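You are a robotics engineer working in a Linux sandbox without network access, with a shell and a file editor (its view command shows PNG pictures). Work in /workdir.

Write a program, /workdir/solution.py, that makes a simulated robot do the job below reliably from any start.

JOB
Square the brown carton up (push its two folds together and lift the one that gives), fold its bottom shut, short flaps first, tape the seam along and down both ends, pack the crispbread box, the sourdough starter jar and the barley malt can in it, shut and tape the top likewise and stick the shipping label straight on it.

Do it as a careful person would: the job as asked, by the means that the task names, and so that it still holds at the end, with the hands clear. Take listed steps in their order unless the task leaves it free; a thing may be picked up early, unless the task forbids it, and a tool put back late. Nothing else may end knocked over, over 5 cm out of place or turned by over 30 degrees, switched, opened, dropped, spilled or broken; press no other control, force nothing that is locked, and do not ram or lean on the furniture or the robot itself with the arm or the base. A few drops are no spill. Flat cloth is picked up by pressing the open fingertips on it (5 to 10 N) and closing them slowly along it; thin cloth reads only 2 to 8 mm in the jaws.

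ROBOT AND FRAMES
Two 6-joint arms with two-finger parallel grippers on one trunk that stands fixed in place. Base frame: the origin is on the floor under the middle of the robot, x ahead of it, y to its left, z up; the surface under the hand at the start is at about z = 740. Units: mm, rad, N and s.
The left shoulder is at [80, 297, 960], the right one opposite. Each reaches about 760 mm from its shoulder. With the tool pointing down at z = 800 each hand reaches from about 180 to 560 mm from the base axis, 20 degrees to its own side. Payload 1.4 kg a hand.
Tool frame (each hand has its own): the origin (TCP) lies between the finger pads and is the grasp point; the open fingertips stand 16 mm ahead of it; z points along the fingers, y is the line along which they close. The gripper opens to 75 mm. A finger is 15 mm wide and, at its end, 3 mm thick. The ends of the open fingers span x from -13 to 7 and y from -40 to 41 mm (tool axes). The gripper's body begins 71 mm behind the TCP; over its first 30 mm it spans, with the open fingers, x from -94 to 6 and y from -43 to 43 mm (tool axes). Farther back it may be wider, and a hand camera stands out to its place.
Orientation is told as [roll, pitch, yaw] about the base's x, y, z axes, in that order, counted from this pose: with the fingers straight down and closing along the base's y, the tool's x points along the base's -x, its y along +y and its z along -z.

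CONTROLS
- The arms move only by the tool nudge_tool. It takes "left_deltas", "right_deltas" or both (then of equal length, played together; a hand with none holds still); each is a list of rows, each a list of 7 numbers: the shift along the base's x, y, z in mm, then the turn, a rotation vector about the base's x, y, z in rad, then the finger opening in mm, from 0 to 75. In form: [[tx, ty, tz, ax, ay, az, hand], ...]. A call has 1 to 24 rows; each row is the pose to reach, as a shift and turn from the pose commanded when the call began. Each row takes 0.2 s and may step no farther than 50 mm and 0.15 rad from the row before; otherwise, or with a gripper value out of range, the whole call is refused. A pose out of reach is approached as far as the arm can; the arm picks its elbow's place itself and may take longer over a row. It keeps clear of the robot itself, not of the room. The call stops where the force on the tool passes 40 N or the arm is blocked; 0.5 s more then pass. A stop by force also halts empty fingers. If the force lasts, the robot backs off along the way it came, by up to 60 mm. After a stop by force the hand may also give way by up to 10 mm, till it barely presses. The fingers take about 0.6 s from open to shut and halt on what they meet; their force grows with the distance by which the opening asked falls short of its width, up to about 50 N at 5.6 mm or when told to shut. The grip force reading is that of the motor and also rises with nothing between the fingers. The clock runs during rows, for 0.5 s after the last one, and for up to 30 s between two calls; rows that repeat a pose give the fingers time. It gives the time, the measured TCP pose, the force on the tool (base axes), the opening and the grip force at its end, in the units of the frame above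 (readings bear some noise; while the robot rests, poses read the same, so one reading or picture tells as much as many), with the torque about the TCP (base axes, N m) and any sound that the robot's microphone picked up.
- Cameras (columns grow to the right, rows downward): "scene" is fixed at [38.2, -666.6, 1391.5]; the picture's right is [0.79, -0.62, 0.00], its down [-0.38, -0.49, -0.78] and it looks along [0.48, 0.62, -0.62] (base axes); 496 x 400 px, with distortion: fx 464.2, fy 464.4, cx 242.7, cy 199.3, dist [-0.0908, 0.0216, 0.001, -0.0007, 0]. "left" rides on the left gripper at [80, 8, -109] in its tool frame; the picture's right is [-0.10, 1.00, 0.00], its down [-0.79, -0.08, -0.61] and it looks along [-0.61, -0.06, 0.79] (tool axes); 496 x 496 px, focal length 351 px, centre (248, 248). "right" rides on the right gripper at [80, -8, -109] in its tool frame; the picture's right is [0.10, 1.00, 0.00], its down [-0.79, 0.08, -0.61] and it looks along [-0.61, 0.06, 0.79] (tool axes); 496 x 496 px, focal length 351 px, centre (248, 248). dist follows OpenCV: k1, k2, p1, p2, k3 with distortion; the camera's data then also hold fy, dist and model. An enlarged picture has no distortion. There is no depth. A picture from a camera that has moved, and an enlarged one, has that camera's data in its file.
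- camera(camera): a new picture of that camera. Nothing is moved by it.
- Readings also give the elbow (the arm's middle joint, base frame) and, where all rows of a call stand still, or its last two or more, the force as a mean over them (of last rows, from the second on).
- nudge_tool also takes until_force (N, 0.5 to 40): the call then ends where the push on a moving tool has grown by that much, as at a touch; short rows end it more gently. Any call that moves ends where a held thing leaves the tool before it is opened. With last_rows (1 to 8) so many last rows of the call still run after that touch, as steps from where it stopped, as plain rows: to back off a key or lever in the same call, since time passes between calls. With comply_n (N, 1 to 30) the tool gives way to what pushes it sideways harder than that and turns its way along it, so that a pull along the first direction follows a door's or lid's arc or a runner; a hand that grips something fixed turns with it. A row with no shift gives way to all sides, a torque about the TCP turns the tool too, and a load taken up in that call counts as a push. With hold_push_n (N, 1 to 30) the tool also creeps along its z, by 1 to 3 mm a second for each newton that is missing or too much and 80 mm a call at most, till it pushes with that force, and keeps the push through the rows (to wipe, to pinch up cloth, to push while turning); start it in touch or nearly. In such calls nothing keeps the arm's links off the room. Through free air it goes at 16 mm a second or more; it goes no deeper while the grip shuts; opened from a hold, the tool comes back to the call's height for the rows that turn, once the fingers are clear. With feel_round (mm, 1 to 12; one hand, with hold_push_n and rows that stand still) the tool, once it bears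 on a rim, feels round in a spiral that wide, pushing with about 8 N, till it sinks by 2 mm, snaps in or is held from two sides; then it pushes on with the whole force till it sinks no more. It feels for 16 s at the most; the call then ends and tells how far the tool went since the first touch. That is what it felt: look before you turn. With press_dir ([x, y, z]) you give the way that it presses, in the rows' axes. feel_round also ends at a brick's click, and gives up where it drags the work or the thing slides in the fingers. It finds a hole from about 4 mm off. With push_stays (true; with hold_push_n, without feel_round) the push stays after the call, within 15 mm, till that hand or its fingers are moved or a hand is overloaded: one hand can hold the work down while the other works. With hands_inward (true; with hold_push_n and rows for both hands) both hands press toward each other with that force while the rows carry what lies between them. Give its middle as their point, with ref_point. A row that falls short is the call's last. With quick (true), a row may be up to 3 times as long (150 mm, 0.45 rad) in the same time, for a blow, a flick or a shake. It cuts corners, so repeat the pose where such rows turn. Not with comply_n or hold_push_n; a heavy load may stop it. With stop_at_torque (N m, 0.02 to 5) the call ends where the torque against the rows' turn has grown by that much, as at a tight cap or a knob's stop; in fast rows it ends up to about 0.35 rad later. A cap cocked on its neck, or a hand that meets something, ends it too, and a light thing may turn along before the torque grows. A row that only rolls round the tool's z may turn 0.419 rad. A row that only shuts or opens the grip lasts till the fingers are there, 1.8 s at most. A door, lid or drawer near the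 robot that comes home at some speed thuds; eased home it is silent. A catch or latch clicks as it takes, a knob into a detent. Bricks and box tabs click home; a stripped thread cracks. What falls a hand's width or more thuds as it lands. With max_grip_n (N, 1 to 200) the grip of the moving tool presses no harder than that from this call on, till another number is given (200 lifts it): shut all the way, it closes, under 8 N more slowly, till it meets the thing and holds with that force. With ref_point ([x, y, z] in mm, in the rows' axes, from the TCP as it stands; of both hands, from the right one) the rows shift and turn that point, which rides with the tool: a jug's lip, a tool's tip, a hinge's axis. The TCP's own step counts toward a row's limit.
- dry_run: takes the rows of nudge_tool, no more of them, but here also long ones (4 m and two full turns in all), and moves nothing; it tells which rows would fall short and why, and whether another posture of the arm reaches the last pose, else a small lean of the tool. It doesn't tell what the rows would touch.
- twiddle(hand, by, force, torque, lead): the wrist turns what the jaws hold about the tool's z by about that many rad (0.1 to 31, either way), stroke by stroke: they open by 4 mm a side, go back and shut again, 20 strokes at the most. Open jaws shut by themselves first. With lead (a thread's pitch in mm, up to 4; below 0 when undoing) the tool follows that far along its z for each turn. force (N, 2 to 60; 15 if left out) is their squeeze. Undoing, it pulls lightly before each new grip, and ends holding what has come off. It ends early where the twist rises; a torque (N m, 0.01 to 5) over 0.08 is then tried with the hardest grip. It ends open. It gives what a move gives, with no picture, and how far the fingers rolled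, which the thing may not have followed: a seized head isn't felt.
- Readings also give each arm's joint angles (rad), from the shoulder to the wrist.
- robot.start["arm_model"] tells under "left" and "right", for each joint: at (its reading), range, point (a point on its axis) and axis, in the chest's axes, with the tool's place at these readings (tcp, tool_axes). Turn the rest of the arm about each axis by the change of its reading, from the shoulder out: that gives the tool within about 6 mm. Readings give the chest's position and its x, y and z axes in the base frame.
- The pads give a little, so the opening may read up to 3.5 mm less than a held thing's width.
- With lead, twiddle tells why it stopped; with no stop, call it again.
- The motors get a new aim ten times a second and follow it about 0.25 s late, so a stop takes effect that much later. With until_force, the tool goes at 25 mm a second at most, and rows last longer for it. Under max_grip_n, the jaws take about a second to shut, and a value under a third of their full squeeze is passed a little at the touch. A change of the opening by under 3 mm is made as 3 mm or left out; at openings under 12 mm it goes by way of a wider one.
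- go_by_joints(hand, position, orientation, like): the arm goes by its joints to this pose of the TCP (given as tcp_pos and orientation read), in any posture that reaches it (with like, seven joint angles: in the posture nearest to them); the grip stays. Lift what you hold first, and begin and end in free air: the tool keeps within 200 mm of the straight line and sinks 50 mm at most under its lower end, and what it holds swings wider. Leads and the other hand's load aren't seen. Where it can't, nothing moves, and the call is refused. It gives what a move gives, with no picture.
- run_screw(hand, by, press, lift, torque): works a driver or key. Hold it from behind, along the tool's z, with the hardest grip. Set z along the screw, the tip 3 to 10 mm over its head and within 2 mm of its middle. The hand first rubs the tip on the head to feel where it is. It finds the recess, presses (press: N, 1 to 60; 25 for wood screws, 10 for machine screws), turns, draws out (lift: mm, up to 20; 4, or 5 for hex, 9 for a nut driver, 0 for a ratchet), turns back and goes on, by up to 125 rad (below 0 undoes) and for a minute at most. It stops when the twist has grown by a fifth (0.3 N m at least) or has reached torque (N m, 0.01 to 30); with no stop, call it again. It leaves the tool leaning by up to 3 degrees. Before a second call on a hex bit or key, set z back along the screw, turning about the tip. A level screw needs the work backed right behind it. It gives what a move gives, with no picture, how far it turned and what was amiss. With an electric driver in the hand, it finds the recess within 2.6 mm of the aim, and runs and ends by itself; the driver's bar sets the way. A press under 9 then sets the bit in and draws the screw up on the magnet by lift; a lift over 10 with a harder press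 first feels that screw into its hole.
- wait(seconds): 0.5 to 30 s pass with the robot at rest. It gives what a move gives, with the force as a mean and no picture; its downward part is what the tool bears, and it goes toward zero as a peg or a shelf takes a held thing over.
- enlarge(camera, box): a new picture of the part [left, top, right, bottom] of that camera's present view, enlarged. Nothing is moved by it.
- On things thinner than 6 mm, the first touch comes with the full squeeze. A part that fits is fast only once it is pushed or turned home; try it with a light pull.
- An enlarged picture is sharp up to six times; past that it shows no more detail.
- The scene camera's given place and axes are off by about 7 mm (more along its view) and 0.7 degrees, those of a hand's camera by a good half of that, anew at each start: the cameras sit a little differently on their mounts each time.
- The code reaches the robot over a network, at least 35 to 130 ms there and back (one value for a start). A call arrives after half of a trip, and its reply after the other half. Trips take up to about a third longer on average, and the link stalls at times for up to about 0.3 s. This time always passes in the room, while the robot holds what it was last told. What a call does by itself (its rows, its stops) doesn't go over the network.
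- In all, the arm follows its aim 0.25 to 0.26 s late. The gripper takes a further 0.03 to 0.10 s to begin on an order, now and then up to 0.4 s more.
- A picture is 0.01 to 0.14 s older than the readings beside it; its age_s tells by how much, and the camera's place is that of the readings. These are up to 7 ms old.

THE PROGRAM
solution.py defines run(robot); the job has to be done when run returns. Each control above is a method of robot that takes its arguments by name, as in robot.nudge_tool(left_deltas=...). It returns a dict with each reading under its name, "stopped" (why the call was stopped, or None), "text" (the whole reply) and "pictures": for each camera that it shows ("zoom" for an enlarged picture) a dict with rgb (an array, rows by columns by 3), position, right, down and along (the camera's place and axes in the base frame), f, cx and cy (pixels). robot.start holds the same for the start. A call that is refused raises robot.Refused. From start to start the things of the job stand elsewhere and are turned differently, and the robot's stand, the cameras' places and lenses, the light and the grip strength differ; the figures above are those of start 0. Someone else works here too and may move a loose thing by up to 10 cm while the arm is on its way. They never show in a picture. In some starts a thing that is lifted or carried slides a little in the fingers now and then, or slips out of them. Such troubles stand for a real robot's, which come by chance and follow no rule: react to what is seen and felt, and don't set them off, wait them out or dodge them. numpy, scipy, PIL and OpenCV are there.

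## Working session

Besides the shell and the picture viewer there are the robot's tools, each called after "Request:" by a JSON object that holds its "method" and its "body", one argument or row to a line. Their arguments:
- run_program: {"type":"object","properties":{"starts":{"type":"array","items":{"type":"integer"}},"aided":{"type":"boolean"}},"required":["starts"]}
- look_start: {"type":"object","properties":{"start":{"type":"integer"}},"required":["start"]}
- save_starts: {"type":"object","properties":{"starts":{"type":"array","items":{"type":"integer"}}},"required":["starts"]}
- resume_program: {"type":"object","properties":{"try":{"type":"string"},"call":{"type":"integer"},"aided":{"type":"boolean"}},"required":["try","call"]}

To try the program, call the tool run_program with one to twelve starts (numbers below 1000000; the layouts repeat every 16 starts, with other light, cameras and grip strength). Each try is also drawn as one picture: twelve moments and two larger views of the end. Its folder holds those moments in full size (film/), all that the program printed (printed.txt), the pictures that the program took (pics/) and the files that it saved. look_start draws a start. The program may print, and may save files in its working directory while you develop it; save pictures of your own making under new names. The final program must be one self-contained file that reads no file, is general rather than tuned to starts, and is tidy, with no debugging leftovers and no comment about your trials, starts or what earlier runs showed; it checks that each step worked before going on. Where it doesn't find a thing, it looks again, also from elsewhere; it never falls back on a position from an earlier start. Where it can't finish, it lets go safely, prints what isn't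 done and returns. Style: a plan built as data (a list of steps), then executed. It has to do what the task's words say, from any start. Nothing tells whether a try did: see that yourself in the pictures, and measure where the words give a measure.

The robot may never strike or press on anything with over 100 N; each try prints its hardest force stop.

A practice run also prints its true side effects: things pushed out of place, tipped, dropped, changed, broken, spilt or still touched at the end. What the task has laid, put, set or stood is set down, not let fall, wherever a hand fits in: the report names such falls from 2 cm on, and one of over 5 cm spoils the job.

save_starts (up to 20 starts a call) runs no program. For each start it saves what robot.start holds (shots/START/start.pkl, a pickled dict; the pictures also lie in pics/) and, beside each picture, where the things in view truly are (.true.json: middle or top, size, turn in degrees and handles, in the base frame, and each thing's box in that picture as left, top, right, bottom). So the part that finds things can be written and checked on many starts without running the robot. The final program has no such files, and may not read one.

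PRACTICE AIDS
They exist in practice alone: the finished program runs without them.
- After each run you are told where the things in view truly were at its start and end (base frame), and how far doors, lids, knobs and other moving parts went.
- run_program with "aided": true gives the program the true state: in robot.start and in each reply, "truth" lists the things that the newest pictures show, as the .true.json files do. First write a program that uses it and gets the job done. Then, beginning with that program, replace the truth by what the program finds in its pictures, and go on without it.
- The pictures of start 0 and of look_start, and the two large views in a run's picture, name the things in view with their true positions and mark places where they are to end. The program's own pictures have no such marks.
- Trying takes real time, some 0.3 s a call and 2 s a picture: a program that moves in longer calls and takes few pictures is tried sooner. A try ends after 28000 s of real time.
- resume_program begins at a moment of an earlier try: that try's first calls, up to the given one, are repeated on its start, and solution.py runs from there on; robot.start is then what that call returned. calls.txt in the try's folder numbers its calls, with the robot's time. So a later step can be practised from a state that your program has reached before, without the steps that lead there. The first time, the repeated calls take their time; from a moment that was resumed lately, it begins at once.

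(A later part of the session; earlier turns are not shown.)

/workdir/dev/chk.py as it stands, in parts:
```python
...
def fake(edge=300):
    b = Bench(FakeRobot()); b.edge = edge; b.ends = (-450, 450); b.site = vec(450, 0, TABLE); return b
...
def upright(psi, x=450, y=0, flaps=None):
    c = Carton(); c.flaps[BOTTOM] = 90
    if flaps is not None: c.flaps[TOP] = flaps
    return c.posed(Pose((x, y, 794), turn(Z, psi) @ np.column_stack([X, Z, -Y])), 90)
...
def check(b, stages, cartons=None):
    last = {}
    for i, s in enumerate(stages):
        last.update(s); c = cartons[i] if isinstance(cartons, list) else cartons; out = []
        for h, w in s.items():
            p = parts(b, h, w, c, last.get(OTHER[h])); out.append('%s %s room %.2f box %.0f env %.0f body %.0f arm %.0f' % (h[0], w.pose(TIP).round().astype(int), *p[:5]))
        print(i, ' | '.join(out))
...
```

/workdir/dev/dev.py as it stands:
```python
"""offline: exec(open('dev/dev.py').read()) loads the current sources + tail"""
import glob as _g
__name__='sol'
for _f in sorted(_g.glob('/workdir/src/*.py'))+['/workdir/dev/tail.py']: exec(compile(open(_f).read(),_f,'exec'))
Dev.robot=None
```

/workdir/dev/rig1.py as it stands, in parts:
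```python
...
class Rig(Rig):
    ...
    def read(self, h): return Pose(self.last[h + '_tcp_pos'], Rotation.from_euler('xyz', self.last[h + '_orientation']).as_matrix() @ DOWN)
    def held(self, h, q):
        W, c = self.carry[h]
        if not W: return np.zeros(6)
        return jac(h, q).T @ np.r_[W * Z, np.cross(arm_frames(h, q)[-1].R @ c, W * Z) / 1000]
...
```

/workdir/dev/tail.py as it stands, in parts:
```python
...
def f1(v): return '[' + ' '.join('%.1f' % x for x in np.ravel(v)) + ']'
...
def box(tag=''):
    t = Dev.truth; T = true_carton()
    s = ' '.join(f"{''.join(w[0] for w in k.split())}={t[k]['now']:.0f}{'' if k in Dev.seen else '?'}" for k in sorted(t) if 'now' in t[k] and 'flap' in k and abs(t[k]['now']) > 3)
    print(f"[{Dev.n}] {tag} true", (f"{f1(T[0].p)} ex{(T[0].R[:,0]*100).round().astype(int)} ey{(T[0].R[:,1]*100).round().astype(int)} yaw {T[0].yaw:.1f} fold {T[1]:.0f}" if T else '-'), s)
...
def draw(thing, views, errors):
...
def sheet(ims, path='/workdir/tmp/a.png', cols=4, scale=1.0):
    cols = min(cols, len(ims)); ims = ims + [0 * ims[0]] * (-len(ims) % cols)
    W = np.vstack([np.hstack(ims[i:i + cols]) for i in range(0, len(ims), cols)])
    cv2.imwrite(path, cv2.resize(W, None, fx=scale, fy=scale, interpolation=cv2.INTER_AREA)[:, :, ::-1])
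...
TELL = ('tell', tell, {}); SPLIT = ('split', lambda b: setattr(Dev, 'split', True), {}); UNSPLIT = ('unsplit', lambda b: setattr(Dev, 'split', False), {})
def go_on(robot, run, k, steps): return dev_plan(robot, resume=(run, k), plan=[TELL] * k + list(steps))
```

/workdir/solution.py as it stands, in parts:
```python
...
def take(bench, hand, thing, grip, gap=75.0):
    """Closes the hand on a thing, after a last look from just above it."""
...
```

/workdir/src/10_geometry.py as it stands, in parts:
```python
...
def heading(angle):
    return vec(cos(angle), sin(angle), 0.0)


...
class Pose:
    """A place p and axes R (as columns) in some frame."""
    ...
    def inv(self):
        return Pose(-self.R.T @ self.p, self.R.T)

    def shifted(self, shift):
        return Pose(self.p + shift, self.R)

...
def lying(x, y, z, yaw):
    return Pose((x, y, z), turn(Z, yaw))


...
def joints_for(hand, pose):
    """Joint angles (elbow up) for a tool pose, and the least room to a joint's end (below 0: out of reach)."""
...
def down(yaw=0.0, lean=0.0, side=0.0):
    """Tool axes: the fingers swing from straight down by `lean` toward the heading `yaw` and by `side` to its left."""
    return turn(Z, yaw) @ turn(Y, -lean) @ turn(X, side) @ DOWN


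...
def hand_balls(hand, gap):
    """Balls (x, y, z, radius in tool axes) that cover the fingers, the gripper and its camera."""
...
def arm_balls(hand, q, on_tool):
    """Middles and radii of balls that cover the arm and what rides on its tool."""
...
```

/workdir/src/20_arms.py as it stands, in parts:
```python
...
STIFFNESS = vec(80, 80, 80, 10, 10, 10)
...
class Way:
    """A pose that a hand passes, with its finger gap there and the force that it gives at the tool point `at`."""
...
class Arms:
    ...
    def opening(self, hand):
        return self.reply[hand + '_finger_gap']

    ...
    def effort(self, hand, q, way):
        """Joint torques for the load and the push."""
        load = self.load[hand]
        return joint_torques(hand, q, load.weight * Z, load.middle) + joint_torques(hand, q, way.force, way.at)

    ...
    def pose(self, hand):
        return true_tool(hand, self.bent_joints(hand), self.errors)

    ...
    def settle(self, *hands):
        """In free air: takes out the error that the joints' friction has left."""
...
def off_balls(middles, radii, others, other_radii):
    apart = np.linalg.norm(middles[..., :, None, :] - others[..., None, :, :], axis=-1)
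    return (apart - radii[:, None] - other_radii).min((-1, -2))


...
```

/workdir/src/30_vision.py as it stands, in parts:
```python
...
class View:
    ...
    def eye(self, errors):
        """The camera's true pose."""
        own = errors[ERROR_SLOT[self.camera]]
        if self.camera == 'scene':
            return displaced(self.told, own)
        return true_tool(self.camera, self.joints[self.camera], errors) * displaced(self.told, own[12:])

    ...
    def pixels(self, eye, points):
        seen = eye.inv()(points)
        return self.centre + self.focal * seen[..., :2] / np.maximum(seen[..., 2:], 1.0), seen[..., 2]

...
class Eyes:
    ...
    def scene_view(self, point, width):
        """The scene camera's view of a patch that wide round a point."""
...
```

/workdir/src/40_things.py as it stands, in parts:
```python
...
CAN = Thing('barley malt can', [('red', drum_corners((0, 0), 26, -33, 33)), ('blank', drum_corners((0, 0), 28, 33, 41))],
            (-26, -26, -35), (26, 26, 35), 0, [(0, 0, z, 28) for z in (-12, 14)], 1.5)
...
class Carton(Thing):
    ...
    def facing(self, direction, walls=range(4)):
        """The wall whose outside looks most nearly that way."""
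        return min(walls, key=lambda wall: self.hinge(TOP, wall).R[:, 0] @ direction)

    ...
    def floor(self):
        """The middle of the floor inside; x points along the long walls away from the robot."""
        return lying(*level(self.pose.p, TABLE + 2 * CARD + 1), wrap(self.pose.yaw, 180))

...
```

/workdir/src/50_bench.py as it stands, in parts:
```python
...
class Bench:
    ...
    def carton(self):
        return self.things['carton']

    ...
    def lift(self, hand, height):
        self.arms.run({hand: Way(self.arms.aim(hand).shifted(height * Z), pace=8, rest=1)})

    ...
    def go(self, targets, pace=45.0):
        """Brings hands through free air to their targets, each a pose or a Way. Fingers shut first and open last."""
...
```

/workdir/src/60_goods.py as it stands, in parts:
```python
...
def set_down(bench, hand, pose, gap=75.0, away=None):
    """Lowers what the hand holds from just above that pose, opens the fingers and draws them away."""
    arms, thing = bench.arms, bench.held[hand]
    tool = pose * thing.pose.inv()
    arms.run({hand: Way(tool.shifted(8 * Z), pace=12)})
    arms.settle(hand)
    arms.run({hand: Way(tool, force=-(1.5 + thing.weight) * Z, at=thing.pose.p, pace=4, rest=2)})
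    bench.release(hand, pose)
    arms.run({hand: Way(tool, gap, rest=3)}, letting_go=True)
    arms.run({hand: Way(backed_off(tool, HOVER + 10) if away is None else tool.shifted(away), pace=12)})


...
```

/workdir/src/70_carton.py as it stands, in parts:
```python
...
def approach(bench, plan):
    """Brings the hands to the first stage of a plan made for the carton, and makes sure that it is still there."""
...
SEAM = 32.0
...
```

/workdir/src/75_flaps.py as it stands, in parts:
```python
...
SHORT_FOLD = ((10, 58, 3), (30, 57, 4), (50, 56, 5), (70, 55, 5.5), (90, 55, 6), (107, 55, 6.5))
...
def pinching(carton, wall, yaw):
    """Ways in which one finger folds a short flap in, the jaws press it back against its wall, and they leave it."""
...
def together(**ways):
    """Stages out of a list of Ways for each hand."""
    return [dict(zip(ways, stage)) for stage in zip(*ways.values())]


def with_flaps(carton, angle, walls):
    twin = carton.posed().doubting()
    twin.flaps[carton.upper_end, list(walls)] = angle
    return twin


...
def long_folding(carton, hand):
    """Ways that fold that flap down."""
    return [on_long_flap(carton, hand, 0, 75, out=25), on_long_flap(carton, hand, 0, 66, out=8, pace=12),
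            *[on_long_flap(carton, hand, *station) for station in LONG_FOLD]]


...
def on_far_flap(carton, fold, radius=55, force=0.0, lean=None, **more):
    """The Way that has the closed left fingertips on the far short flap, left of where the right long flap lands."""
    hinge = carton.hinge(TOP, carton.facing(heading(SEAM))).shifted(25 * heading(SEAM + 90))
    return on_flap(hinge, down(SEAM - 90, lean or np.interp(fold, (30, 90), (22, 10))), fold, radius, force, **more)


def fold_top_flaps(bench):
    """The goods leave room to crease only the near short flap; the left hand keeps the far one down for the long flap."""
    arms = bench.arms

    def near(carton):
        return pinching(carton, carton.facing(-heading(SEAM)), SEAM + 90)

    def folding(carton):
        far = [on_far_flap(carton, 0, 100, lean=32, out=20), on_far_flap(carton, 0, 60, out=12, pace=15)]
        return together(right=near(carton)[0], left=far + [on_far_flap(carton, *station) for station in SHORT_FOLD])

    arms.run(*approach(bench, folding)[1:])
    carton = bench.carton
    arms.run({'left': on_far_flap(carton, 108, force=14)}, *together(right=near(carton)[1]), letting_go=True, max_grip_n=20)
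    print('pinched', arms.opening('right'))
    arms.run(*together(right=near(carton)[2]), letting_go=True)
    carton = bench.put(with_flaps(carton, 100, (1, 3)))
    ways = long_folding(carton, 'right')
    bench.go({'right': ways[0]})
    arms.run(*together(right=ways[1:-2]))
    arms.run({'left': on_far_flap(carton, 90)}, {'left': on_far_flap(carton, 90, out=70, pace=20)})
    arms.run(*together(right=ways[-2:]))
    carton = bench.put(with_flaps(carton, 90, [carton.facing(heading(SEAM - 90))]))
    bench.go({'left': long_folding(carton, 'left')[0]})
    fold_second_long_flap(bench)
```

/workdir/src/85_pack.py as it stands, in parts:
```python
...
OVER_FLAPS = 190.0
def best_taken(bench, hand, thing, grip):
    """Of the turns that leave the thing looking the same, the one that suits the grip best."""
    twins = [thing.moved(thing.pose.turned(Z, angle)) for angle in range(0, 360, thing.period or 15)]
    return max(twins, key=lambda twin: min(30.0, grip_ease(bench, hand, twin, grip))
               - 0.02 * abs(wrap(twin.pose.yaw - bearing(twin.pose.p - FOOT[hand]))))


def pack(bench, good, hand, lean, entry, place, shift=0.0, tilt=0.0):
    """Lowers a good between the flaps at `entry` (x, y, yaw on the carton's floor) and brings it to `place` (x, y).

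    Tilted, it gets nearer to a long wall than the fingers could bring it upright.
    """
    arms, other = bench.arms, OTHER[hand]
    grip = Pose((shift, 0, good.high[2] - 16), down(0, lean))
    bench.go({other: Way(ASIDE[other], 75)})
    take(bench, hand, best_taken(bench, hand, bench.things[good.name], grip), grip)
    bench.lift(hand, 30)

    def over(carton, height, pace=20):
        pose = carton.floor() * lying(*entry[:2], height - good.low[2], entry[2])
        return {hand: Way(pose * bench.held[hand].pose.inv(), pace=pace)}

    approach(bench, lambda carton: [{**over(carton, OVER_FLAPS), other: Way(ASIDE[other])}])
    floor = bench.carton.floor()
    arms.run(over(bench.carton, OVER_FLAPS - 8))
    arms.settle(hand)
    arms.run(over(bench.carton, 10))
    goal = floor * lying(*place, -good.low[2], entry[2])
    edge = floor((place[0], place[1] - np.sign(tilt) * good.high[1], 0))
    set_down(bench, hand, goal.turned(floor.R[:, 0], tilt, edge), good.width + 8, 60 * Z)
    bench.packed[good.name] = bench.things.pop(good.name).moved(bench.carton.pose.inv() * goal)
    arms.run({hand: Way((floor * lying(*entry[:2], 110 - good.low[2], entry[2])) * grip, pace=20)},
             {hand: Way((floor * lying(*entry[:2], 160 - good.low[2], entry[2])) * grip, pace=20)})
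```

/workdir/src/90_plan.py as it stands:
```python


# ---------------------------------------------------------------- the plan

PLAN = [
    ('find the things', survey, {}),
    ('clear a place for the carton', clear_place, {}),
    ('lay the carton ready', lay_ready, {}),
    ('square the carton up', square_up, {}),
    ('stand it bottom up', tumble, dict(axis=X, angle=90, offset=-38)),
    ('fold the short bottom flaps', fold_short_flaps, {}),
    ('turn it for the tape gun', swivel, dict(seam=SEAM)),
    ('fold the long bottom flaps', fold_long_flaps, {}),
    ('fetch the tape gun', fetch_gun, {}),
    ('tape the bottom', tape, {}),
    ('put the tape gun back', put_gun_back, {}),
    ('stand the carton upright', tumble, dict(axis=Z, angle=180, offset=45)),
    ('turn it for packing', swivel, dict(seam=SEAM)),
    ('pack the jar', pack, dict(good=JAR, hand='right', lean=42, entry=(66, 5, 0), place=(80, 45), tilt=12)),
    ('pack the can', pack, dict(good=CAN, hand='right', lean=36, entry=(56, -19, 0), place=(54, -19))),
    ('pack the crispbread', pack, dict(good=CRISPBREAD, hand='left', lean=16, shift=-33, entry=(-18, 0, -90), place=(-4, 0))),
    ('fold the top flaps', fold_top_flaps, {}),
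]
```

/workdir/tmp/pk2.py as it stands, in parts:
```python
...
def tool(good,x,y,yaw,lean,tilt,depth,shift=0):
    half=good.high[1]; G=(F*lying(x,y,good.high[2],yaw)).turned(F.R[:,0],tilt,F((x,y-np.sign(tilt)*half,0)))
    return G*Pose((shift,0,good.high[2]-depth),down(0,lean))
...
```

Request:
{"method": "resume_program", "body": {
  "try": "063_start4",
  "call": 285,
  "aided": true
}}

```text
start 4: the program ran to its end; ended at 604 s after 79 calls; force stops 0; side effects: pk carton left top is still touched; pk carton right top is still touched; picture: runs/065_start4/film.png
truly, at the start (base frame, mm): crispbread box middle [374.0, 374.0, 773.0], turned -178.0 degrees; brown carton inside top [400.0, 75.0, 818.0], turned -90.0 degrees; sourdough starter jar middle [333.0, -216.0, 776.0], turned -179.0 degrees; barley malt can middle [304.0, -420.0, 775.0], turned 76.0 degrees; shipping label middle [520.0, 345.0, 815.0], turned -90.0 degrees; brown carton back bottom flap middle [356.0, -75.0, 751.0], turned to 0.0 degrees (shut 90.0, open 0.0); brown carton front bottom flap middle [356.0, 75.0, 742.0], turned to 0.0 degrees (shut 90.0, open 0.0); brown carton back wall middle [445.0, -75.0, 751.0], turned to 178.0 degrees (shut 90.0, open 0.0); brown carton left bottom flap middle [360.0, 110.0, 748.0], turned to 0.0 degrees (shut 90.0, open 0.0); brown carton left wall middle [445.0, 110.0, 748.0], turned to 2.0 degrees (shut 90.0, open 0.0); brown carton back top flap middle [534.0, -75.0, 751.0], turned to 0.0 degrees (shut 90.0, open 0.0); brown carton left top flap middle [530.0, 110.0, 748.0], turned to 0.0 degrees (shut 90.0, open 0.0); brown carton front top flap middle [534.0, 75.0, 742.0], turned to 0.0 degrees (shut 90.0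, open 0.0); label feeder middle [546.0, 345.0, 777.0], turned -90.0 degrees; bakery door lever middle [139.0, 586.0, 1021.0], turned to -0.0 degrees (shut 0.0, open 40.0)
truly, at the end (base frame, mm): brown carton middle [442.0, 111.0, 792.0], turned 37.0 degrees; crispbread box middle [476.0, 85.0, 798.0], turned -58.0 degrees; sourdough starter jar middle [522.0, 120.0, 783.0], turned -84.0 degrees; barley malt can middle [527.0, 17.0, 778.0], turned 171.0 degrees; shipping label middle [520.0, 345.0, 815.0], turned -90.0 degrees; brown carton right top flap middle [552.0, 96.0, 829.0], turned to 104.6 degrees (shut 90.0, open 0.0); brown carton left top flap middle [431.0, 9.0, 840.0], turned to 88.9 degrees (shut 90.0, open 0.0); brown carton right wall middle [580.0, 119.0, 792.0], turned to 87.4 degrees (shut 90.0, open 0.0); brown carton left wall middle [402.0, -16.0, 792.0], turned to 87.4 degrees (shut 90.0, open 0.0); brown carton front top flap middle [442.0, 112.0, 881.0], turned to -1.4 degrees (shut 90.0, open 0.0); brown carton right bottom flap middle [551.0, 95.0, 745.0], turned to 89.7 degrees (shut 90.0, open 0.0); brown carton back top flap middle [540.0, -8.0, 881.0], turned to -1.4 degrees (shut 90.0, open 0.0); brown carton back wall middle [540.0, -8.0, 792.0], turned to 92.6 degrees (shut 90.0, open 0.0); brown carton back bottom flap middle [517.0, 23.0, 742.0], turned to 90.1 degrees (shut 90.0, open 0.0); label feeder middle [546.0, 345.0, 777.0], turned -90.0 degrees; carton leaflet middle [824.0, 0.0, 873.0], turned -90.0 degrees
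truly, parts that move: brown carton back bottom flap turns from 90 (shut) to 0 (open) degrees: 0 at the start, 0 to 90.1 on the way, 90.1 at the end; brown carton front bottom flap turns from 90 (shut) to 0 (open) degrees: 0 at the start, 0 to 90.2 on the way, 90.1 at the end; brown carton back wall turns from 90 (shut) to 0 (open) degrees: 178 at the start, 92.6 to 178 on the way, 92.6 at the end; brown carton left bottom flap turns from 90 (shut) to 0 (open) degrees: 0 at the start, 0 to 89.9 on the way, 89.8 at the end; brown carton left wall turns from 90 (shut) to 0 (open) degrees: 2 at the start, 2 to 87.4 on the way, 87.4 at the end; brown carton back top flap turns from 90 (shut) to 0 (open) degrees: 0 at the start, -2.3 to 0 on the way, -1.4 at the end; brown carton left top flap turns from 90 (shut) to 0 (open) degrees: 0 at the start, 0 to 91.6 on the way, 88.9 at the end; brown carton front top flap turns from 90 (shut) to 0 (open) degrees: 0 at the start, -1.6 to 0 on the way, -1.4 at the end
```

```bash
cd /workdir; W=200 dev/l | cut -c1-200 | sed 's/ eR=\[[^]]*\]//; s/ex\[[^]]*\] //' | tail -130
```

```text
#### 065_start4
== step 17 after call 285 clock 497.0 real 0 pack the can
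[286]  l tip=[272.1 277.0 983.8] e=[-2.5 2.3 -1.5] F=[1.0 -0.7 1.0] gap=75.0
[290] see barley malt can [304.6 -425.1 775.0] yaw -60.0 | err [0.6 -5.1 0.0] yaw 76.0 tilt 0 m=0.79 moved 3
[291]  r tip=[311.0 -436.9 782.7] e=[0.4 -1.6 -0.1] F=[-3.1 1.4 1.9] gap=75.0
[292]  r tip=[312.6 -437.4 783.4] e=[2.0 -2.1 0.6] F=[-3.5 1.6 1.4] gap=51.0
[293]  r tip=[311.7 -437.1 813.4] e=[1.2 -1.8 0.6] F=[0.5 0.4 -5.1] gap=51.0
[297] see carton [450.0 36.4 792.5] yaw 31.9 fold 85 flaps [[90, 90, 90, 90], [0, 0, 0, 0]] | err [-1.6 -2.9 0.5] 0.1deg fold 87 bb=90 fb=90 lb=90 rb=90 m=0.90 moved 3
[298]  r tip=[515.1 59.5 976.9] e=[-4.9 1.7 3.4] F=[-4.0 -3.5 -1.6] gap=51.0
[299]  r tip=[521.6 53.9 978.9] e=[1.4 -3.8 5.2] F=[-2.2 -1.4 0.3] gap=51.0
[300]  r tip=[519.2 53.5 965.4] e=[-0.8 -3.9 -7.9] F=[-1.1 -1.8 -0.4] gap=51.0
[301]  r tip=[520.2 54.4 799.1] e=[0.3 -3.0 -2.1] F=[-0.8 -1.3 3.5] gap=51.0
[302]  r tip=[512.7 48.5 787.6] e=[-5.2 -7.6 -11.2] F=[0.6 -1.0 -1.2] gap=51.0
[303]  r tip=[516.4 53.3 794.9] e=[-1.7 -3.1 -4.2] F=[2.8 0.8 -2.8] gap=51.0
[304]  r tip=[518.5 58.1 800.5] e=[0.2 1.5 1.2] F=[5.3 3.8 -1.2] gap=51.0
[305]  r tip=[515.7 56.5 788.6] e=[-2.5 -0.1 -2.7] F=[0.9 -1.1 3.3] gap=51.0
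[306]  r tip=[515.3 58.4 788.5] e=[-2.9 1.7 -2.8] F=[-1.9 -2.9 3.2] gap=60.0
[307]  r tip=[518.8 62.2 851.6] e=[0.4 5.4 0.0] F=[0.7 -0.2 -2.3] gap=60.0
[308]  r tip=[521.9 63.3 952.8] e=[4.0 6.9 1.6] F=[-5.9 -4.6 -2.3] gap=60.0
== step 18 after call 308 clock 535.6 real 49 tell
    crispbread box [113.9 326.8 25.0] [374.0, 374.0, 773.0] y-178.0 t0
    sourdough starter jar [115.8 44.1 35.0] [525.0, 135.0, 783.0] y-87.0 t0
    barley malt can [51.4 -15.9 31.0] [502.0, 50.0, 779.0] y168.0 t0
[308]  true [490.3 68.7 792.0] ey[  0   0 100] yaw 34.0 fold 87 bbf=90 fbf=90 lbf=90? ltf=20 rbf=90
== step 19 after call 311 clock 535.6 real 51 pack the crispbread
[315] see crispbread box [375.4 373.6 773.0] yaw 1.4 | err [1.4 -0.4 0.0] yaw -178.0 tilt 0 m=0.90 moved 1
[316]  l tip=[347.6 374.1 774.7] e=[-2.0 1.0 -0.7] F=[-1.0 0.7 2.1] gap=75.0
[317]  l tip=[347.3 371.9 773.5] e=[-2.2 -0.9 -1.9] F=[-0.8 1.2 2.3] gap=75.0
[318]  l tip=[350.4 373.9 776.4] e=[0.6 0.9 0.9] F=[3.9 1.4 -2.0] gap=75.0
[319]  l tip=[350.3 373.8 776.3] e=[0.5 0.8 0.8] F=[2.0 1.6 -0.2] gap=47.1
[320]  l tip=[351.0 374.0 806.1] e=[1.2 0.9 0.6] F=[-0.6 0.3 -5.0] gap=47.1
[324] see carton [491.8 68.0 792.5] yaw 33.8 fold 87 flaps [[90, 90, 90, 90], [0, 0, 0, 0]] | err [1.5 -0.7 0.5] 0.2deg fold 87 bb=90 fb=90 lb=90? lt=20 rb=90 m=0.87 moved 52
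[327] see carton [491.8 68.1 792.5] yaw 33.8 fold 88 flaps [[90, 90, 90, 90], [0, 0, 0, 0]] | err [1.5 -0.5 0.5] 0.3deg fold 87 bb=90 fb=90 lb=90? lt=20 rb=90 m=0.84 moved 0
[328]  l tip=[460.3 79.7 964.6] e=[-2.3 0.7 -1.5] F=[6.6 -4.9 1.6] gap=47.1
[329]  l tip=[465.8 79.8 966.8] e=[2.8 0.9 0.5] F=[7.5 -3.6 2.2] gap=47.1
[330]  l tip=[464.4 78.1 967.8] e=[1.4 -0.8 1.4] F=[7.8 -4.4 1.9] gap=47.1
[331]  l tip=[471.9 73.4 814.1] e=[8.3 -5.2 19.5] F=[-1.0 2.3 7.5] gap=47.1
[332]  l tip=[477.1 81.8 804.8] e=[2.2 -4.6 12.3] F=[-8.3 3.4 2.8] gap=47.1
[333]  l tip=[477.0 82.0 803.9] e=[2.3 -4.5 11.4] F=[-6.8 2.2 5.6] gap=47.1
[334]  l tip=[478.5 85.3 789.0] e=[3.9 -1.4 -3.3] F=[0.0 -1.8 7.7] gap=47.1
[335]  l tip=[479.1 85.2 787.7] e=[4.4 -1.5 3.4] F=[0.2 -1.9 14.1] gap=47.1
[336]  l tip=[480.0 87.7 787.2] e=[5.2 0.8 2.9] F=[-1.2 -2.2 11.1] gap=56.1
[337]  l tip=[476.9 90.4 827.9] e=[2.4 3.3 -16.3] F=[0.8 -0.6 -3.1] gap=56.1
[338]  l tip=[469.9 80.7 928.0] e=[7.2 0.9 -15.4] F=[-7.0 4.6 -2.7] gap=56.1
== step 20 after call 338 clock 577.7 real 106 tell
    crispbread box [7.4 21.4 51.0] [486.0, 90.0, 799.0] y-55.0 t90
    sourdough starter jar [64.5 24.1 35.0] [532.0, 124.0, 783.0] y-86.0 t0
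    barley malt can [9.8 -63.2 30.0] [535.0, 21.0, 778.0] y169.0 t0
[338]  true [499.6 56.4 792.0] ey[  0   0 100] yaw 35.6 fold 87 bbf=90 fbf=90 lbf=90? ltf=20 rbf=90
== step 21 after call 341 clock 577.7 real 108 split
== step 22 after call 341 clock 577.7 real 108 fold the top flaps
[342]  l tip=[465.8 82.9 936.4] e=[3.3 3.0 -6.9] F=[-1.8 0.9 0.4] gap=28.2
[342]  r tip=[270.0 -276.5 983.8] e=[-4.4 -1.9 -1.5] F=[0.6 0.0 -0.1] gap=63.0
[343]  l tip=[589.9 167.2 940.6] e=[-1.4 1.2 1.1] F=[-10.2 0.6 -2.8] gap=0.3
[343]  r tip=[367.8 -49.5 939.3] e=[0.4 -1.4 -0.1] F=[-6.2 -3.8 -2.8] gap=63.0
[346] see carton [500.5 54.7 792.5] yaw 35.5 fold 88 flaps [[90, 90, 90, 90], [0, 0, 0, 0]] | err [0.9 -1.6 0.5] 0.1deg fold 87 bb=90? fb=90 lb=90? lt=20 rb=90 m=0.88 moved 16
  !! left room -0.07 q 0.18 1.08 0.32 1.34 1.17 -0.75
[347]  l tip=[598.3 158.6 939.8] e=[0.4 2.6 0.3] F=[-9.4 2.1 -2.4] gap=0.3
[347]  r tip=[378.7 -65.9 939.5] e=[-0.7 -0.9 0.0] F=[-6.3 -2.4 -2.6] gap=63.0
[350] see carton [500.6 54.6 792.5] yaw 35.4 fold 88 flaps [[90, 90, 90, 90], [0, 0, 0, 0]] | err [1.0 -1.8 0.5] 0.2deg fold 87 bb=90? fb=90 lb=90? lt=20 rb=90 m=0.87 moved 0
  !! left room -0.24 q 0.24 1.19 0.24 1.43 1.31 -0.74
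[351]  r tip=[385.6 -60.0 898.6] e=[0.4 -0.3 -0.9] F=[0.8 -1.7 2.5] gap=63.0
[351]  l tip=[588.2 153.6 898.9] e=[-3.7 2.9 -0.6] F=[-6.3 1.6 0.2] gap=0.3
[351]  true [499.6 56.4 792.0] ey[  0   0 100] yaw 35.6 fold 87 bbf=90 fbf=90 lbf=90? ltf=20 rbf=90
  !! left room -0.20 q 0.25 1.19 0.24 1.43 1.31 -0.73
[352]  r tip=[413.0 -40.3 899.1] e=[9.4 5.7 1.7] F=[-7.5 -6.0 -2.0] gap=63.0
[352]  l tip=[565.0 136.6 900.5] e=[-8.8 -0.7 3.3] F=[10.2 -0.2 3.0] gap=0.0
[352]  true [491.3 51.3 792.0] ey[  0   0 100] yaw 36.9 fold 87 bbf=90 fbf=90 lbf=90? ltf=26 rbf=90 rtf=6
[353]  r tip=[424.2 -31.5 891.3] e=[5.7 3.2 0.1] F=[-8.6 -6.8 -0.6] gap=62.7
[353]  l tip=[557.5 130.0 896.1] e=[-1.6 4.1 4.9] F=[11.0 0.4 5.9] gap=0.0
[353]  true [491.3 51.3 792.0] ey[  0   0 100] yaw 36.9 fold 87 bbf=90 fbf=90 lbf=90? ltf=40 rbf=90 rtf=14
[354]  r tip=[433.6 -23.6 879.4] e=[2.9 1.9 0.3] F=[-9.1 -6.3 1.2] gap=62.7
[354]  l tip=[553.4 124.0 886.3] e=[6.3 7.3 7.2] F=[-4.2 5.3 3.0] gap=0.0
[354]  true [491.3 51.3 792.0] ey[  0   0 100] yaw 36.9 fold 87 bbf=90 fbf=90 lbf=90? ltf=55 rbf=90 rtf=23
  [355] >> left hand out of reach, approached as far as the arm can: row 2 (row 2: the arm would meet the other arm; short by 4.0 mm and 0.017 rad)
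  [356] >> left hand out of reach, approached as far as the arm can: row 1 (row 1: the arm would meet the other arm; short by 6.0 mm and 0.017 rad)
[356]  r tip=[441.4 -17.4 857.6] e=[2.7 2.0 -5.1] F=[-6.4 -4.7 2.5] gap=63.0
[356]  l tip=[549.9 119.8 876.6] e=[10.6 9.5 13.6] F=[-6.5 6.8 3.8] gap=0.0
[356]  true [491.3 51.3 792.0] ey[  0   0 100] yaw 36.9 fold 87 bbf=90 fbf=90 lbf=90? ltf=77 rbf=90 rtf=34
[357]  r tip=[442.7 -16.9 841.0] e=[0.2 -0.4 -3.2] F=[3.7 2.8 8.4] gap=63.3
[357]  l tip=[542.6 111.5 845.3] e=[7.7 4.0 1.0] F=[-8.0 4.8 3.5] gap=0.0
[357]  true [491.3 51.3 792.0] ey[  0   0 100] yaw 36.9 fold 87 bbf=90 fbf=90 lbf=90? ltf=92 rbf=90 rtf=85
[358]  r tip=[442.1 -17.3 840.7] e=[0.3 -0.2 12.8] F=[4.1 3.8 14.7] gap=63.0
[358]  l tip=[542.9 114.0 834.4] e=[7.0 5.8 6.4] F=[0.4 -0.1 9.9] gap=0.3
[358]  true [491.3 51.3 792.0] ey[  0   0 100] yaw 36.9 fold 87 bbf=90 fbf=90 lbf=90? ltf=91 rbf=90 rtf=104
[359]  l tip=[543.9 114.3 834.3] e=[7.7 6.1 7.3] F=[1.1 -3.6 19.2] gap=0.0
[359]  true [491.3 51.3 792.0] ey[  0   0 100] yaw 36.9 fold 87 bbf=90 fbf=90 lbf=90? ltf=91 rbf=90 rtf=104
[360]  r tip=[441.9 -17.9 841.6] e=[4.1 2.4 29.0] F=[7.4 5.6 14.6] gap=62.7
[360]  true [491.3 51.3 792.0] ey[  0   0 100] yaw 36.9 fold 87 bbf=90 fbf=90 lbf=90? ltf=89 rbf=90 rtf=104
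[361]  r tip=[438.1 -20.5 840.6] e=[2.8 1.7 40.3] F=[6.4 4.5 14.9] gap=51.0
[361]  true [491.3 51.3 792.0] ey[  0   0 100] yaw 36.9 fold 87 bbf=90 fbf=90 lbf=90? ltf=90 rbf=90 rtf=104
[362]  r tip=[433.9 -23.4 840.0] e=[3.0 2.0 48.4] F=[3.8 3.7 13.8] gap=40.2
[362]  true [491.3 51.3 792.0] ey[  0   0 100] yaw 36.9 fold 87 bbf=90 fbf=90 lbf=90? ltf=90 rbf=90 rtf=104
[363]  r tip=[428.9 -26.6 839.1] e=[1.6 1.6 52.2] F=[0.5 1.2 15.7] gap=27.6
[363]  true [491.3 51.3 792.0] ey[  0   0 100] yaw 36.9 fold 87 bbf=90 fbf=90 lbf=90? ltf=91 rbf=90 rtf=104
[364]  r tip=[423.5 -31.3 840.2] e=[-4.2 -3.2 52.9] F=[-5.2 -3.8 17.5] gap=0.0
[364]  true [491.3 51.3 792.0] ey[  0   0 100] yaw 36.9 fold 87 bbf=90 fbf=90 lbf=90? ltf=89 rbf=90 rtf=105
pinched 0.0
  !! right room -0.21 q 0.59 1.02 0.40 1.74 1.22 -1.64
[364]  r tip=[423.5 -31.3 840.2] e=[-4.2 -3.2 52.9] F=[-5.2 -3.8 17.5] gap=0.0
Traceback (most recent call last):
  File "solution.py", line 2072, in dev_plan
    try: plan[k][1](bench, **plan[k][2])
         ~~~~~~~~~~^^^^^^^^^^^^^^^^^^^^^
  File "solution.py", line 1733, in fold_top_flaps
    arms.run(*together(right=near(carton)[2]), letting_go=True)
    ~~~~~~~~^^^^^^^^^^^^^^^^^^^^^^^^^^^^^^^^^^^^^^^^^^^^^^^^^^^
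  File "solution.py", line 2052, in run_stages
    try: _run(self, *stages, **k)
         ~~~~^^^^^^^^^^^^^^^^^^^^
  File "solution.py", line 439, in run
    rows = self.rows_for(self.first_of(steps))
  File "solution.py", line 1961, in rows_for
    return _rows(self, steps)
  File "solution.py", line 415, in rows_for
    raise Trouble(f'the {hand} hand cannot reach {way.pose.p.round()}')
<run_path>.Trouble: the right hand cannot reach [448. -23. 948.]
```

```bash
cd /workdir; ls runs/065_start4/film; rm -f tmp/a.png; dev/see 065 297 311 341
```

```text
00_497s.png
01_497s.png
02_524s.png
03_524s.png
04_524s.png
05_552s.png
06_552s.png
07_583s.png
08_583s.png
09_583s.png
10_604s.png
11_604s.png
```

View /workdir/tmp/a.png

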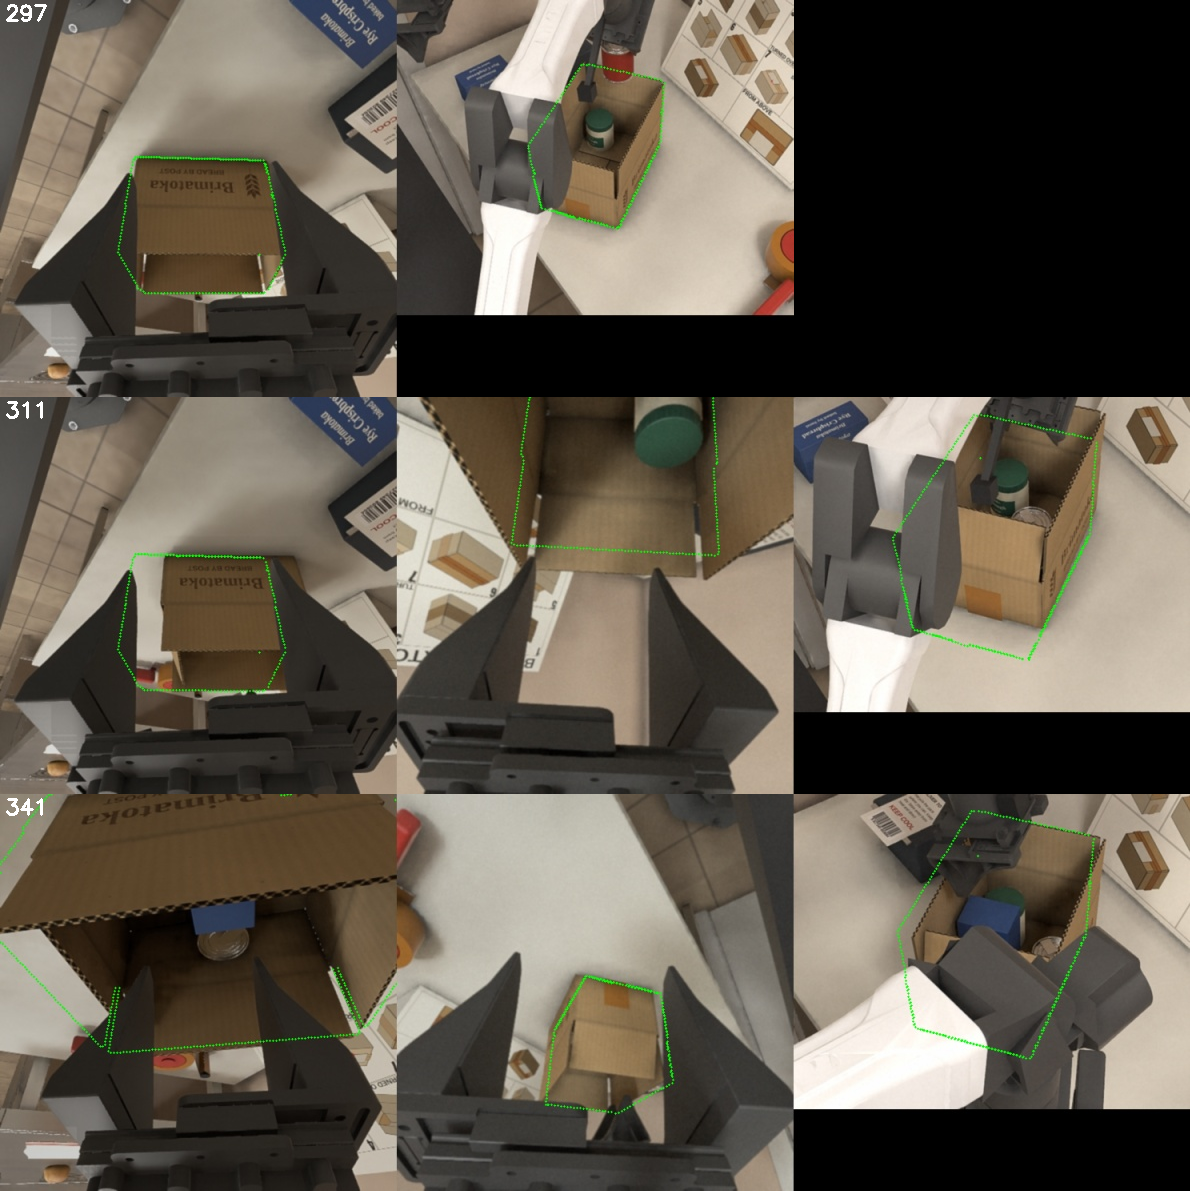

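```bash
cd /workdir; cat > dev/exp.py <<'E'
def run(robot):
    def probe(b):
        a = b.arms; good = CAN; hand = 'right'; grip = Pose((0, 0, good.high[2] - 16), down(0, 36))
        take(b, hand, best_taken(b, hand, b.things[good.name], grip), grip); b.lift(hand, 30)
        F = b.carton.floor()
        def over(h): return {hand: Way(F * lying(56, -19, h + 35, 0) * b.held[hand].pose.inv(), pace=20, rest=1)}
        b.go(over(190)); ims = []
        for h in (170, 140, 120, 105, 95, 85, 75, 65, 50, 30):
            a.run(over(h)); box(); print('camera', f1(F.inv()(a.pose(hand)((85, -8, -120)))))
            if h in (105, 85, 65, 30):
                v = b.eyes.scene_view(F((-95, -25, 175)), 160); e = v.eye(a.errors); im = draw(b.carton, [v], a.errors)[0]
                uv, d = v.pixels(e, a.pose(hand)((85, -8, -120))); s = 496 / max(v.size); cv2.circle(im, tuple(int(k * s) for k in uv), int(19 * v.focal / d[0] * s) if np.ndim(d) else int(19 * v.focal / d * s), (255, 0, 0), 1); ims.append(im)
        sheet(ims, 'see999.jpg', scale=0.8)
    go_on(robot, '063_start4', 17, [('probe', probe, {})])
E
dev/build
```

```text
2098 lines
```

Request:
{"method": "resume_program", "body": {
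  "try": "063_start4",
  "call": 285,
  "aided": true
}}

```text
start 4: the program ran to its end; ended at 530 s after 23 calls; force stops 0; side effects: pk malt is still touched; pk malt does not stay where it was left; picture: runs/066_start4/film.png
truly, at the start (base frame, mm): crispbread box middle [374.0, 374.0, 773.0], turned -178.0 degrees; brown carton inside top [400.0, 75.0, 818.0], turned -90.0 degrees; sourdough starter jar middle [333.0, -216.0, 776.0], turned -179.0 degrees; barley malt can middle [304.0, -420.0, 775.0], turned 76.0 degrees; shipping label middle [520.0, 345.0, 815.0], turned -90.0 degrees; brown carton back bottom flap middle [356.0, -75.0, 751.0], turned to 0.0 degrees (shut 90.0, open 0.0); brown carton front bottom flap middle [356.0, 75.0, 742.0], turned to 0.0 degrees (shut 90.0, open 0.0); brown carton back wall middle [445.0, -75.0, 751.0], turned to 178.0 degrees (shut 90.0, open 0.0); brown carton left bottom flap middle [360.0, 110.0, 748.0], turned to 0.0 degrees (shut 90.0, open 0.0); brown carton left wall middle [445.0, 110.0, 748.0], turned to 2.0 degrees (shut 90.0, open 0.0); brown carton back top flap middle [534.0, -75.0, 751.0], turned to 0.0 degrees (shut 90.0, open 0.0); brown carton left top flap middle [530.0, 110.0, 748.0], turned to 0.0 degrees (shut 90.0, open 0.0); brown carton front top flap middle [534.0, 75.0, 742.0], turned to 0.0 degrees (shut 90.0, open 0.0); label feeder middle [546.0, 345.0, 777.0], turned -90.0 degrees; bakery door lever middle [139.0, 586.0, 1021.0], turned to -0.0 degrees (shut 0.0, open 40.0)
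truly, at the end (base frame, mm): brown carton middle [408.0, 103.0, 792.0], turned 32.0 degrees; crispbread box middle [374.0, 374.0, 773.0], turned -178.0 degrees; sourdough starter jar middle [493.0, 107.0, 783.0], turned -89.0 degrees; barley malt can middle [505.0, 49.0, 816.0], turned 168.0 degrees; shipping label middle [520.0, 345.0, 815.0], turned -90.0 degrees; brown carton right top flap middle [547.0, 99.0, 877.0], turned to -0.0 degrees (shut 90.0, open 0.0); brown carton right wall middle [547.0, 99.0, 792.0], turned to 87.4 degrees (shut 90.0, open 0.0); brown carton back wall middle [495.0, -24.0, 792.0], turned to 92.6 degrees (shut 90.0, open 0.0); brown carton back top flap middle [495.0, -24.0, 881.0], turned to -0.7 degrees (shut 90.0, open 0.0); brown carton right bottom flap middle [515.0, 77.0, 746.0], turned to 89.9 degrees (shut 90.0, open 0.0); brown carton back bottom flap middle [475.0, 9.0, 742.0], turned to 90.1 degrees (shut 90.0, open 0.0); brown carton front top flap middle [408.0, 103.0, 881.0], turned to -0.6 degrees (shut 90.0, open 0.0); brown carton front bottom flap middle [429.0, 71.0, 742.0], turned to 90.2 degrees (shut 90.0, open 0.0); brown carton left bottom flap middle [388.0, 2.0, 746.0], turned to 89.9 degrees (shut 90.0, open 0.0); brown carton left top flap middle [358.0, -19.0, 877.0], turned to 1.0 degrees (shut 90.0, open 0.0); brown carton left wall middle [357.0, -20.0, 792.0], turned to 87.4 degrees (shut 90.0, open 0.0)
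truly, parts that move: brown carton back bottom flap turns from 90 (shut) to 0 (open) degrees: 0 at the start, 0 to 90.1 on the way, 90.1 at the end; brown carton front bottom flap turns from 90 (shut) to 0 (open) degrees: 0 at the start, 0 to 90.2 on the way, 90.2 at the end; brown carton back wall turns from 90 (shut) to 0 (open) degrees: 178 at the start, 92.6 to 178 on the way, 92.6 at the end; brown carton left bottom flap turns from 90 (shut) to 0 (open) degrees: 0 at the start, 0 to 89.9 on the way, 89.9 at the end; brown carton left wall turns from 90 (shut) to 0 (open) degrees: 2 at the start, 2 to 87.4 on the way, 87.4 at the end; brown carton back top flap turns from 90 (shut) to 0 (open) degrees: 0 at the start, -0.7 to 0 on the way, -0.7 at the end; brown carton left top flap turns from 90 (shut) to 0 (open) degrees: 0 at the start, 0 to 1 on the way, 1 at the end; brown carton front top flap turns from 90 (shut) to 0 (open) degrees: 0 at the start, -0.6 to 0 on the way, -0.6 at the end
```

```bash
cd /workdir; W=200 dev/l | cut -c1-200 | sed 's/ex\[[^]]*\] //' | tail -34; rm -f tmp/a.png; dev/see 066 999
```

```text
[290]  r tip=[310.3 -435.5 783.0] e=[0.1 -0.0 0.2] eR=[-0.1 0.1 0.3] F=[-2.8 2.1 1.8] gap=75.0
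[291]  r tip=[312.2 -436.5 783.9] e=[1.9 -0.9 1.0] eR=[-0.1 -0.3 0.2] F=[-2.5 2.0 1.1] gap=51.0
[292]  r tip=[311.9 -436.2 813.9] e=[1.7 -0.7 1.0] eR=[-0.1 -0.2 0.2] F=[0.9 0.9 -4.5] gap=51.0
[295]  r tip=[517.2 53.1 967.9] e=[-2.2 -1.2 5.8] eR=[0.5 -0.5 0.2] F=[3.6 2.0 -1.6] gap=51.0
[295]  true [451.5 39.3 792.0] ey[  0   0 100] yaw 31.9 fold 87 bbf=90 fbf=90 lbf=90? rbf=90
camera [-84.7 -28.4 275.5]
[296]  r tip=[514.3 50.4 925.9] e=[-4.8 -3.8 -5.8] eR=[-0.6 0.9 0.2] F=[3.2 2.0 -1.9] gap=51.0
[296]  true [451.5 39.3 792.0] ey[  0   0 100] yaw 31.9 fold 87 bbf=90 fbf=90 lbf=90? rbf=90
camera [-86.9 -28.9 238.2]
[297]  r tip=[517.7 53.4 914.1] e=[-1.6 -0.9 2.2] eR=[0.1 0.2 0.3] F=[6.7 4.7 0.4] gap=51.0
[297]  true [451.5 39.3 792.0] ey[  0   0 100] yaw 31.9 fold 87 bbf=90 fbf=90 lbf=90? rbf=90
camera [-83.5 -28.5 223.8]
[298]  r tip=[518.8 54.2 901.2] e=[-0.6 -0.2 4.2] eR=[0.3 -0.3 0.2] F=[8.0 6.0 -0.3] gap=51.0
[298]  true [451.5 39.3 792.0] ey[  0   0 100] yaw 31.9 fold 87 bbf=90 fbf=90 lbf=90? rbf=90
camera [-82.7 -28.2 209.4]
[300]  r tip=[520.1 55.5 897.0] e=[0.6 1.1 9.9] eR=[0.6 -0.7 0.3] F=[3.6 2.2 0.7] gap=51.0
[300]  true [451.5 39.3 792.0] ey[  0   0 100] yaw 31.9 fold 87 bbf=90 fbf=90 lbf=90 rbf=90
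camera [-81.4 -28.1 203.9]
[301]  r tip=[517.7 54.0 880.2] e=[-1.6 -0.4 3.2] eR=[0.2 -0.2 0.3] F=[1.1 0.1 1.5] gap=51.0
[301]  true [451.5 39.3 792.0] ey[  0   0 100] yaw 31.9 fold 87 bbf=90 fbf=90 lbf=90 rbf=90
camera [-83.5 -28.0 188.7]
[303]  r tip=[517.9 54.2 870.7] e=[-1.4 -0.2 3.7] eR=[0.4 -0.3 0.4] F=[-1.3 -0.6 1.2] gap=51.0
[303]  true [451.5 39.3 792.0] ey[  0   0 100] yaw 31.9 fold 87 bbf=90 fbf=90 lbf=90 rbf=90
camera [-83.4 -28.1 178.8]
[304]  r tip=[518.9 55.0 861.0] e=[-0.5 0.7 4.0] eR=[0.3 -0.4 0.3] F=[0.7 -0.9 1.6] gap=51.0
[304]  true [451.5 39.3 792.0] ey[  0   0 100] yaw 31.9 fold 87 bbf=90 fbf=90 lbf=90 rbf=90
camera [-82.2 -27.7 169.1]
[306]  r tip=[518.9 55.1 844.3] e=[-0.4 0.8 2.4] eR=[0.1 -0.2 0.3] F=[0.4 0.7 0.5] gap=51.0
[306]  true [451.5 39.3 792.0] ey[  0   0 100] yaw 31.9 fold 87 bbf=90 fbf=90 lbf=90 rbf=90
camera [-81.8 -27.4 153.2]
[307]  r tip=[518.4 54.8 822.5] e=[-0.9 0.5 0.6] eR=[0.0 0.0 0.4] F=[1.7 -0.1 0.9] gap=51.0
[307]  true [451.5 39.3 792.0] ey[  0   0 100] yaw 31.9 fold 87 bbf=90 fbf=90 lbf=90 rbf=90
camera [-82.1 -27.9 132.0]
== step 18 after call 308 clock 529.8 real 53 END
```

View /workdir/tmp/a.png

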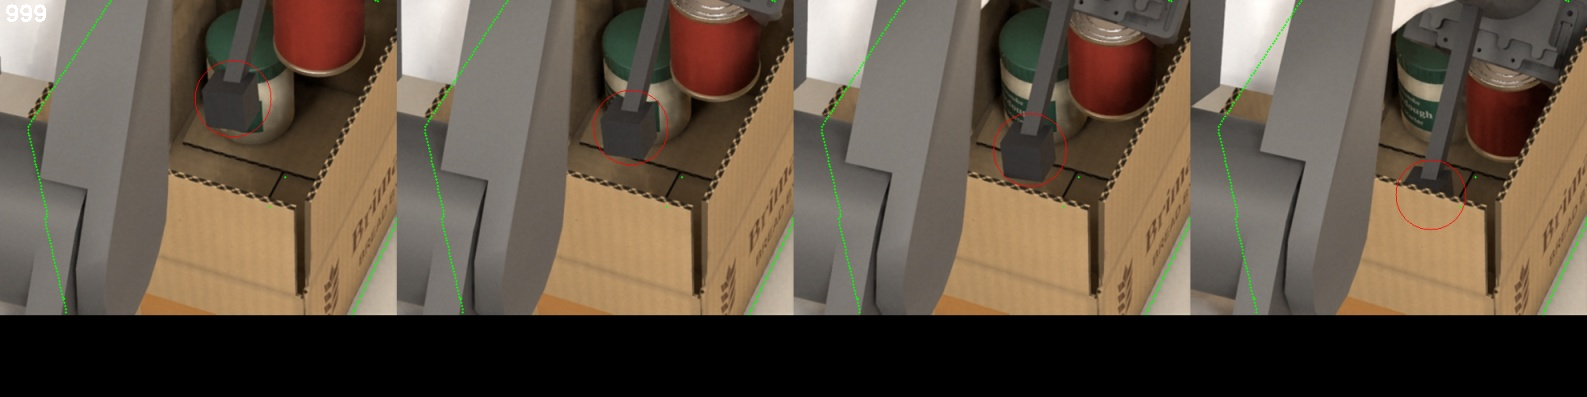

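```bash
cd /workdir; python3 - <<'E'
p='/workdir/src/60_goods.py'; s=open(p).read()
s=s.replace('''    arms.run({hand: Way(tool.shifted(8 * Z), pace=12)})
    arms.settle(hand)
    arms.run({hand: Way(tool, force=''','''    arms.run({hand: Way(tool.shifted(9 * Z), pace=8)},
             {hand: Way(tool, force=''')
open(p,'w').write(s)
p='/workdir/src/85_pack.py'; s=open(p).read()
s=s.replace('''    arms.run(over(bench.carton, OVER_FLAPS - 8))
    arms.settle(hand)
    arms.run(over(bench.carton, 10))
''','''    arms.run(over(bench.carton, OVER_FLAPS), over(bench.carton, 50))
''').replace("def over(carton, height, pace=20)","def over(carton, height, pace=10)")
open(p,'w').write(s)
p='/workdir/src/90_plan.py'; s=open(p).read()
s=s.replace("entry=(66, 5, 0)","entry=(69, 5, 0)").replace("lean=36, entry=(56, -19, 0), place=(54, -19)","lean=37, entry=(69, -24, 0), place=(56, -20)")
open(p,'w').write(s)
p='/workdir/src/75_flaps.py'; s=open(p).read()
s=s.replace("down(SEAM - 90, lean or np.interp(fold, (30, 90), (22, 10)))","down(SEAM - 70, lean or np.interp(fold, (30, 90), (24, 10)))")
old=s[s.index("    def folding(carton):\n        far ="):s.index("    arms.run(*together(right=near(carton)[2])")]
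s=s.replace(old,'''    def folding(carton):
        far = [on_far_flap(carton, 0, 100, lean=35, out=20), on_far_flap(carton, 0, 60, out=12, pace=15)]
        far += [on_far_flap(carton, *station) for station in SHORT_FOLD[:3] + 3 * ((42, 56, 2),)]
        return together(right=near(carton)[0], left=far)

    arms.run(*approach(bench, folding)[1:])
    carton = bench.carton
    arms.run(*together(right=near(carton)[1]), letting_go=True, max_grip_n=20)
    print('pinched', arms.opening('right'))
    arms.run(*[{'left': on_far_flap(carton, *station)} for station in ((55, 54, 5), (72, 52, 6), (90, 50, 7), (106, 50, 14))])
''').replace("on_far_flap(carton, 90)}, {'left': on_far_flap(carton, 90, out=70","on_far_flap(carton, 90, 50)}, {'left': on_far_flap(carton, 90, 50, out=70")
open(p,'w').write(s)
E
cat > dev/exp.py <<'E'
def run(robot):
    go_on(robot, '063_start4', 17, [PLAN[14], TELL, PLAN[15], TELL, SPLIT, PLAN[16], TELL])
E
dev/build; cat > tmp/t.py <<'E'
exec(open('/workdir/dev/chk.py').read())
b=fake(); c=upright(32,450,34)
def cmd(h,w): q=joints_for(h,w.pose)[0]; return q+b.arms.effort(h,q,w)/STIFFNESS
def sep(l,r):
    return off_balls(*arm_balls('left',cmd('left',l),hand_balls('left',0)),*arm_balls('right',cmd('right',r),hand_balls('right',r.gap)))
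n=pinching(c, c.facing(-heading(SEAM)), 122)
far = [on_far_flap(c, 0, 100, lean=35, out=20), on_far_flap(c, 0, 60, out=12, pace=15)]+[on_far_flap(c, *station) for station in SHORT_FOLD[:3] + 3 * ((42, 56, 2),)]
print([round(sep(l,r)) for l,r in zip(far,n[0])], [round(joints_for('left',l.pose)[1],2) for l in far])
H=on_far_flap(c,106,50,14)
print([round(sep(far[-1],r)) for r in n[1]], [round(sep(H,r)) for r in n[2]], [round(sep(H,r)) for r in long_folding(c,'right')])
check(b,together(left=far+[H]),with_flaps(c,178,(1,3)))
E
python3 tmp/t.py
```

```text
2085 lines
[178, 138, 90, 56, 29, 37, 26, 29] [np.float64(0.81), np.float64(0.61), np.float64(0.67), np.float64(0.73), np.float64(0.65), np.float64(0.68), np.float64(0.68), np.float64(0.68)]
[44, 42, 42, 40, 39] [50, 45, 38, 33, 26, 60] [95, 83, 68, 58, 55, 54, 60, 75, 82]
0 l [553 128 939] room 0.81 box 58 env 191 body 156 arm 99
1 l [546 123 899] room 0.61 box 36 env 168 body 145 arm 99
2 l [527 112 897] room 0.67 box 31 env 166 body 149 arm 99
3 l [511 101 891] room 0.73 box 29 env 160 body 152 arm 99
4 l [498  93 879] room 0.65 box 27 env 148 body 146 arm 99
5 l [503  96 884] room 0.68 box 29 env 153 body 150 arm 99
6 l [503  96 884] room 0.68 box 29 env 153 body 150 arm 99
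7 l [503  96 884] room 0.68 box 29 env 153 body 150 arm 99
8 l [490  88 830] room 0.52 box 16 env 99 body 125 arm 99
```

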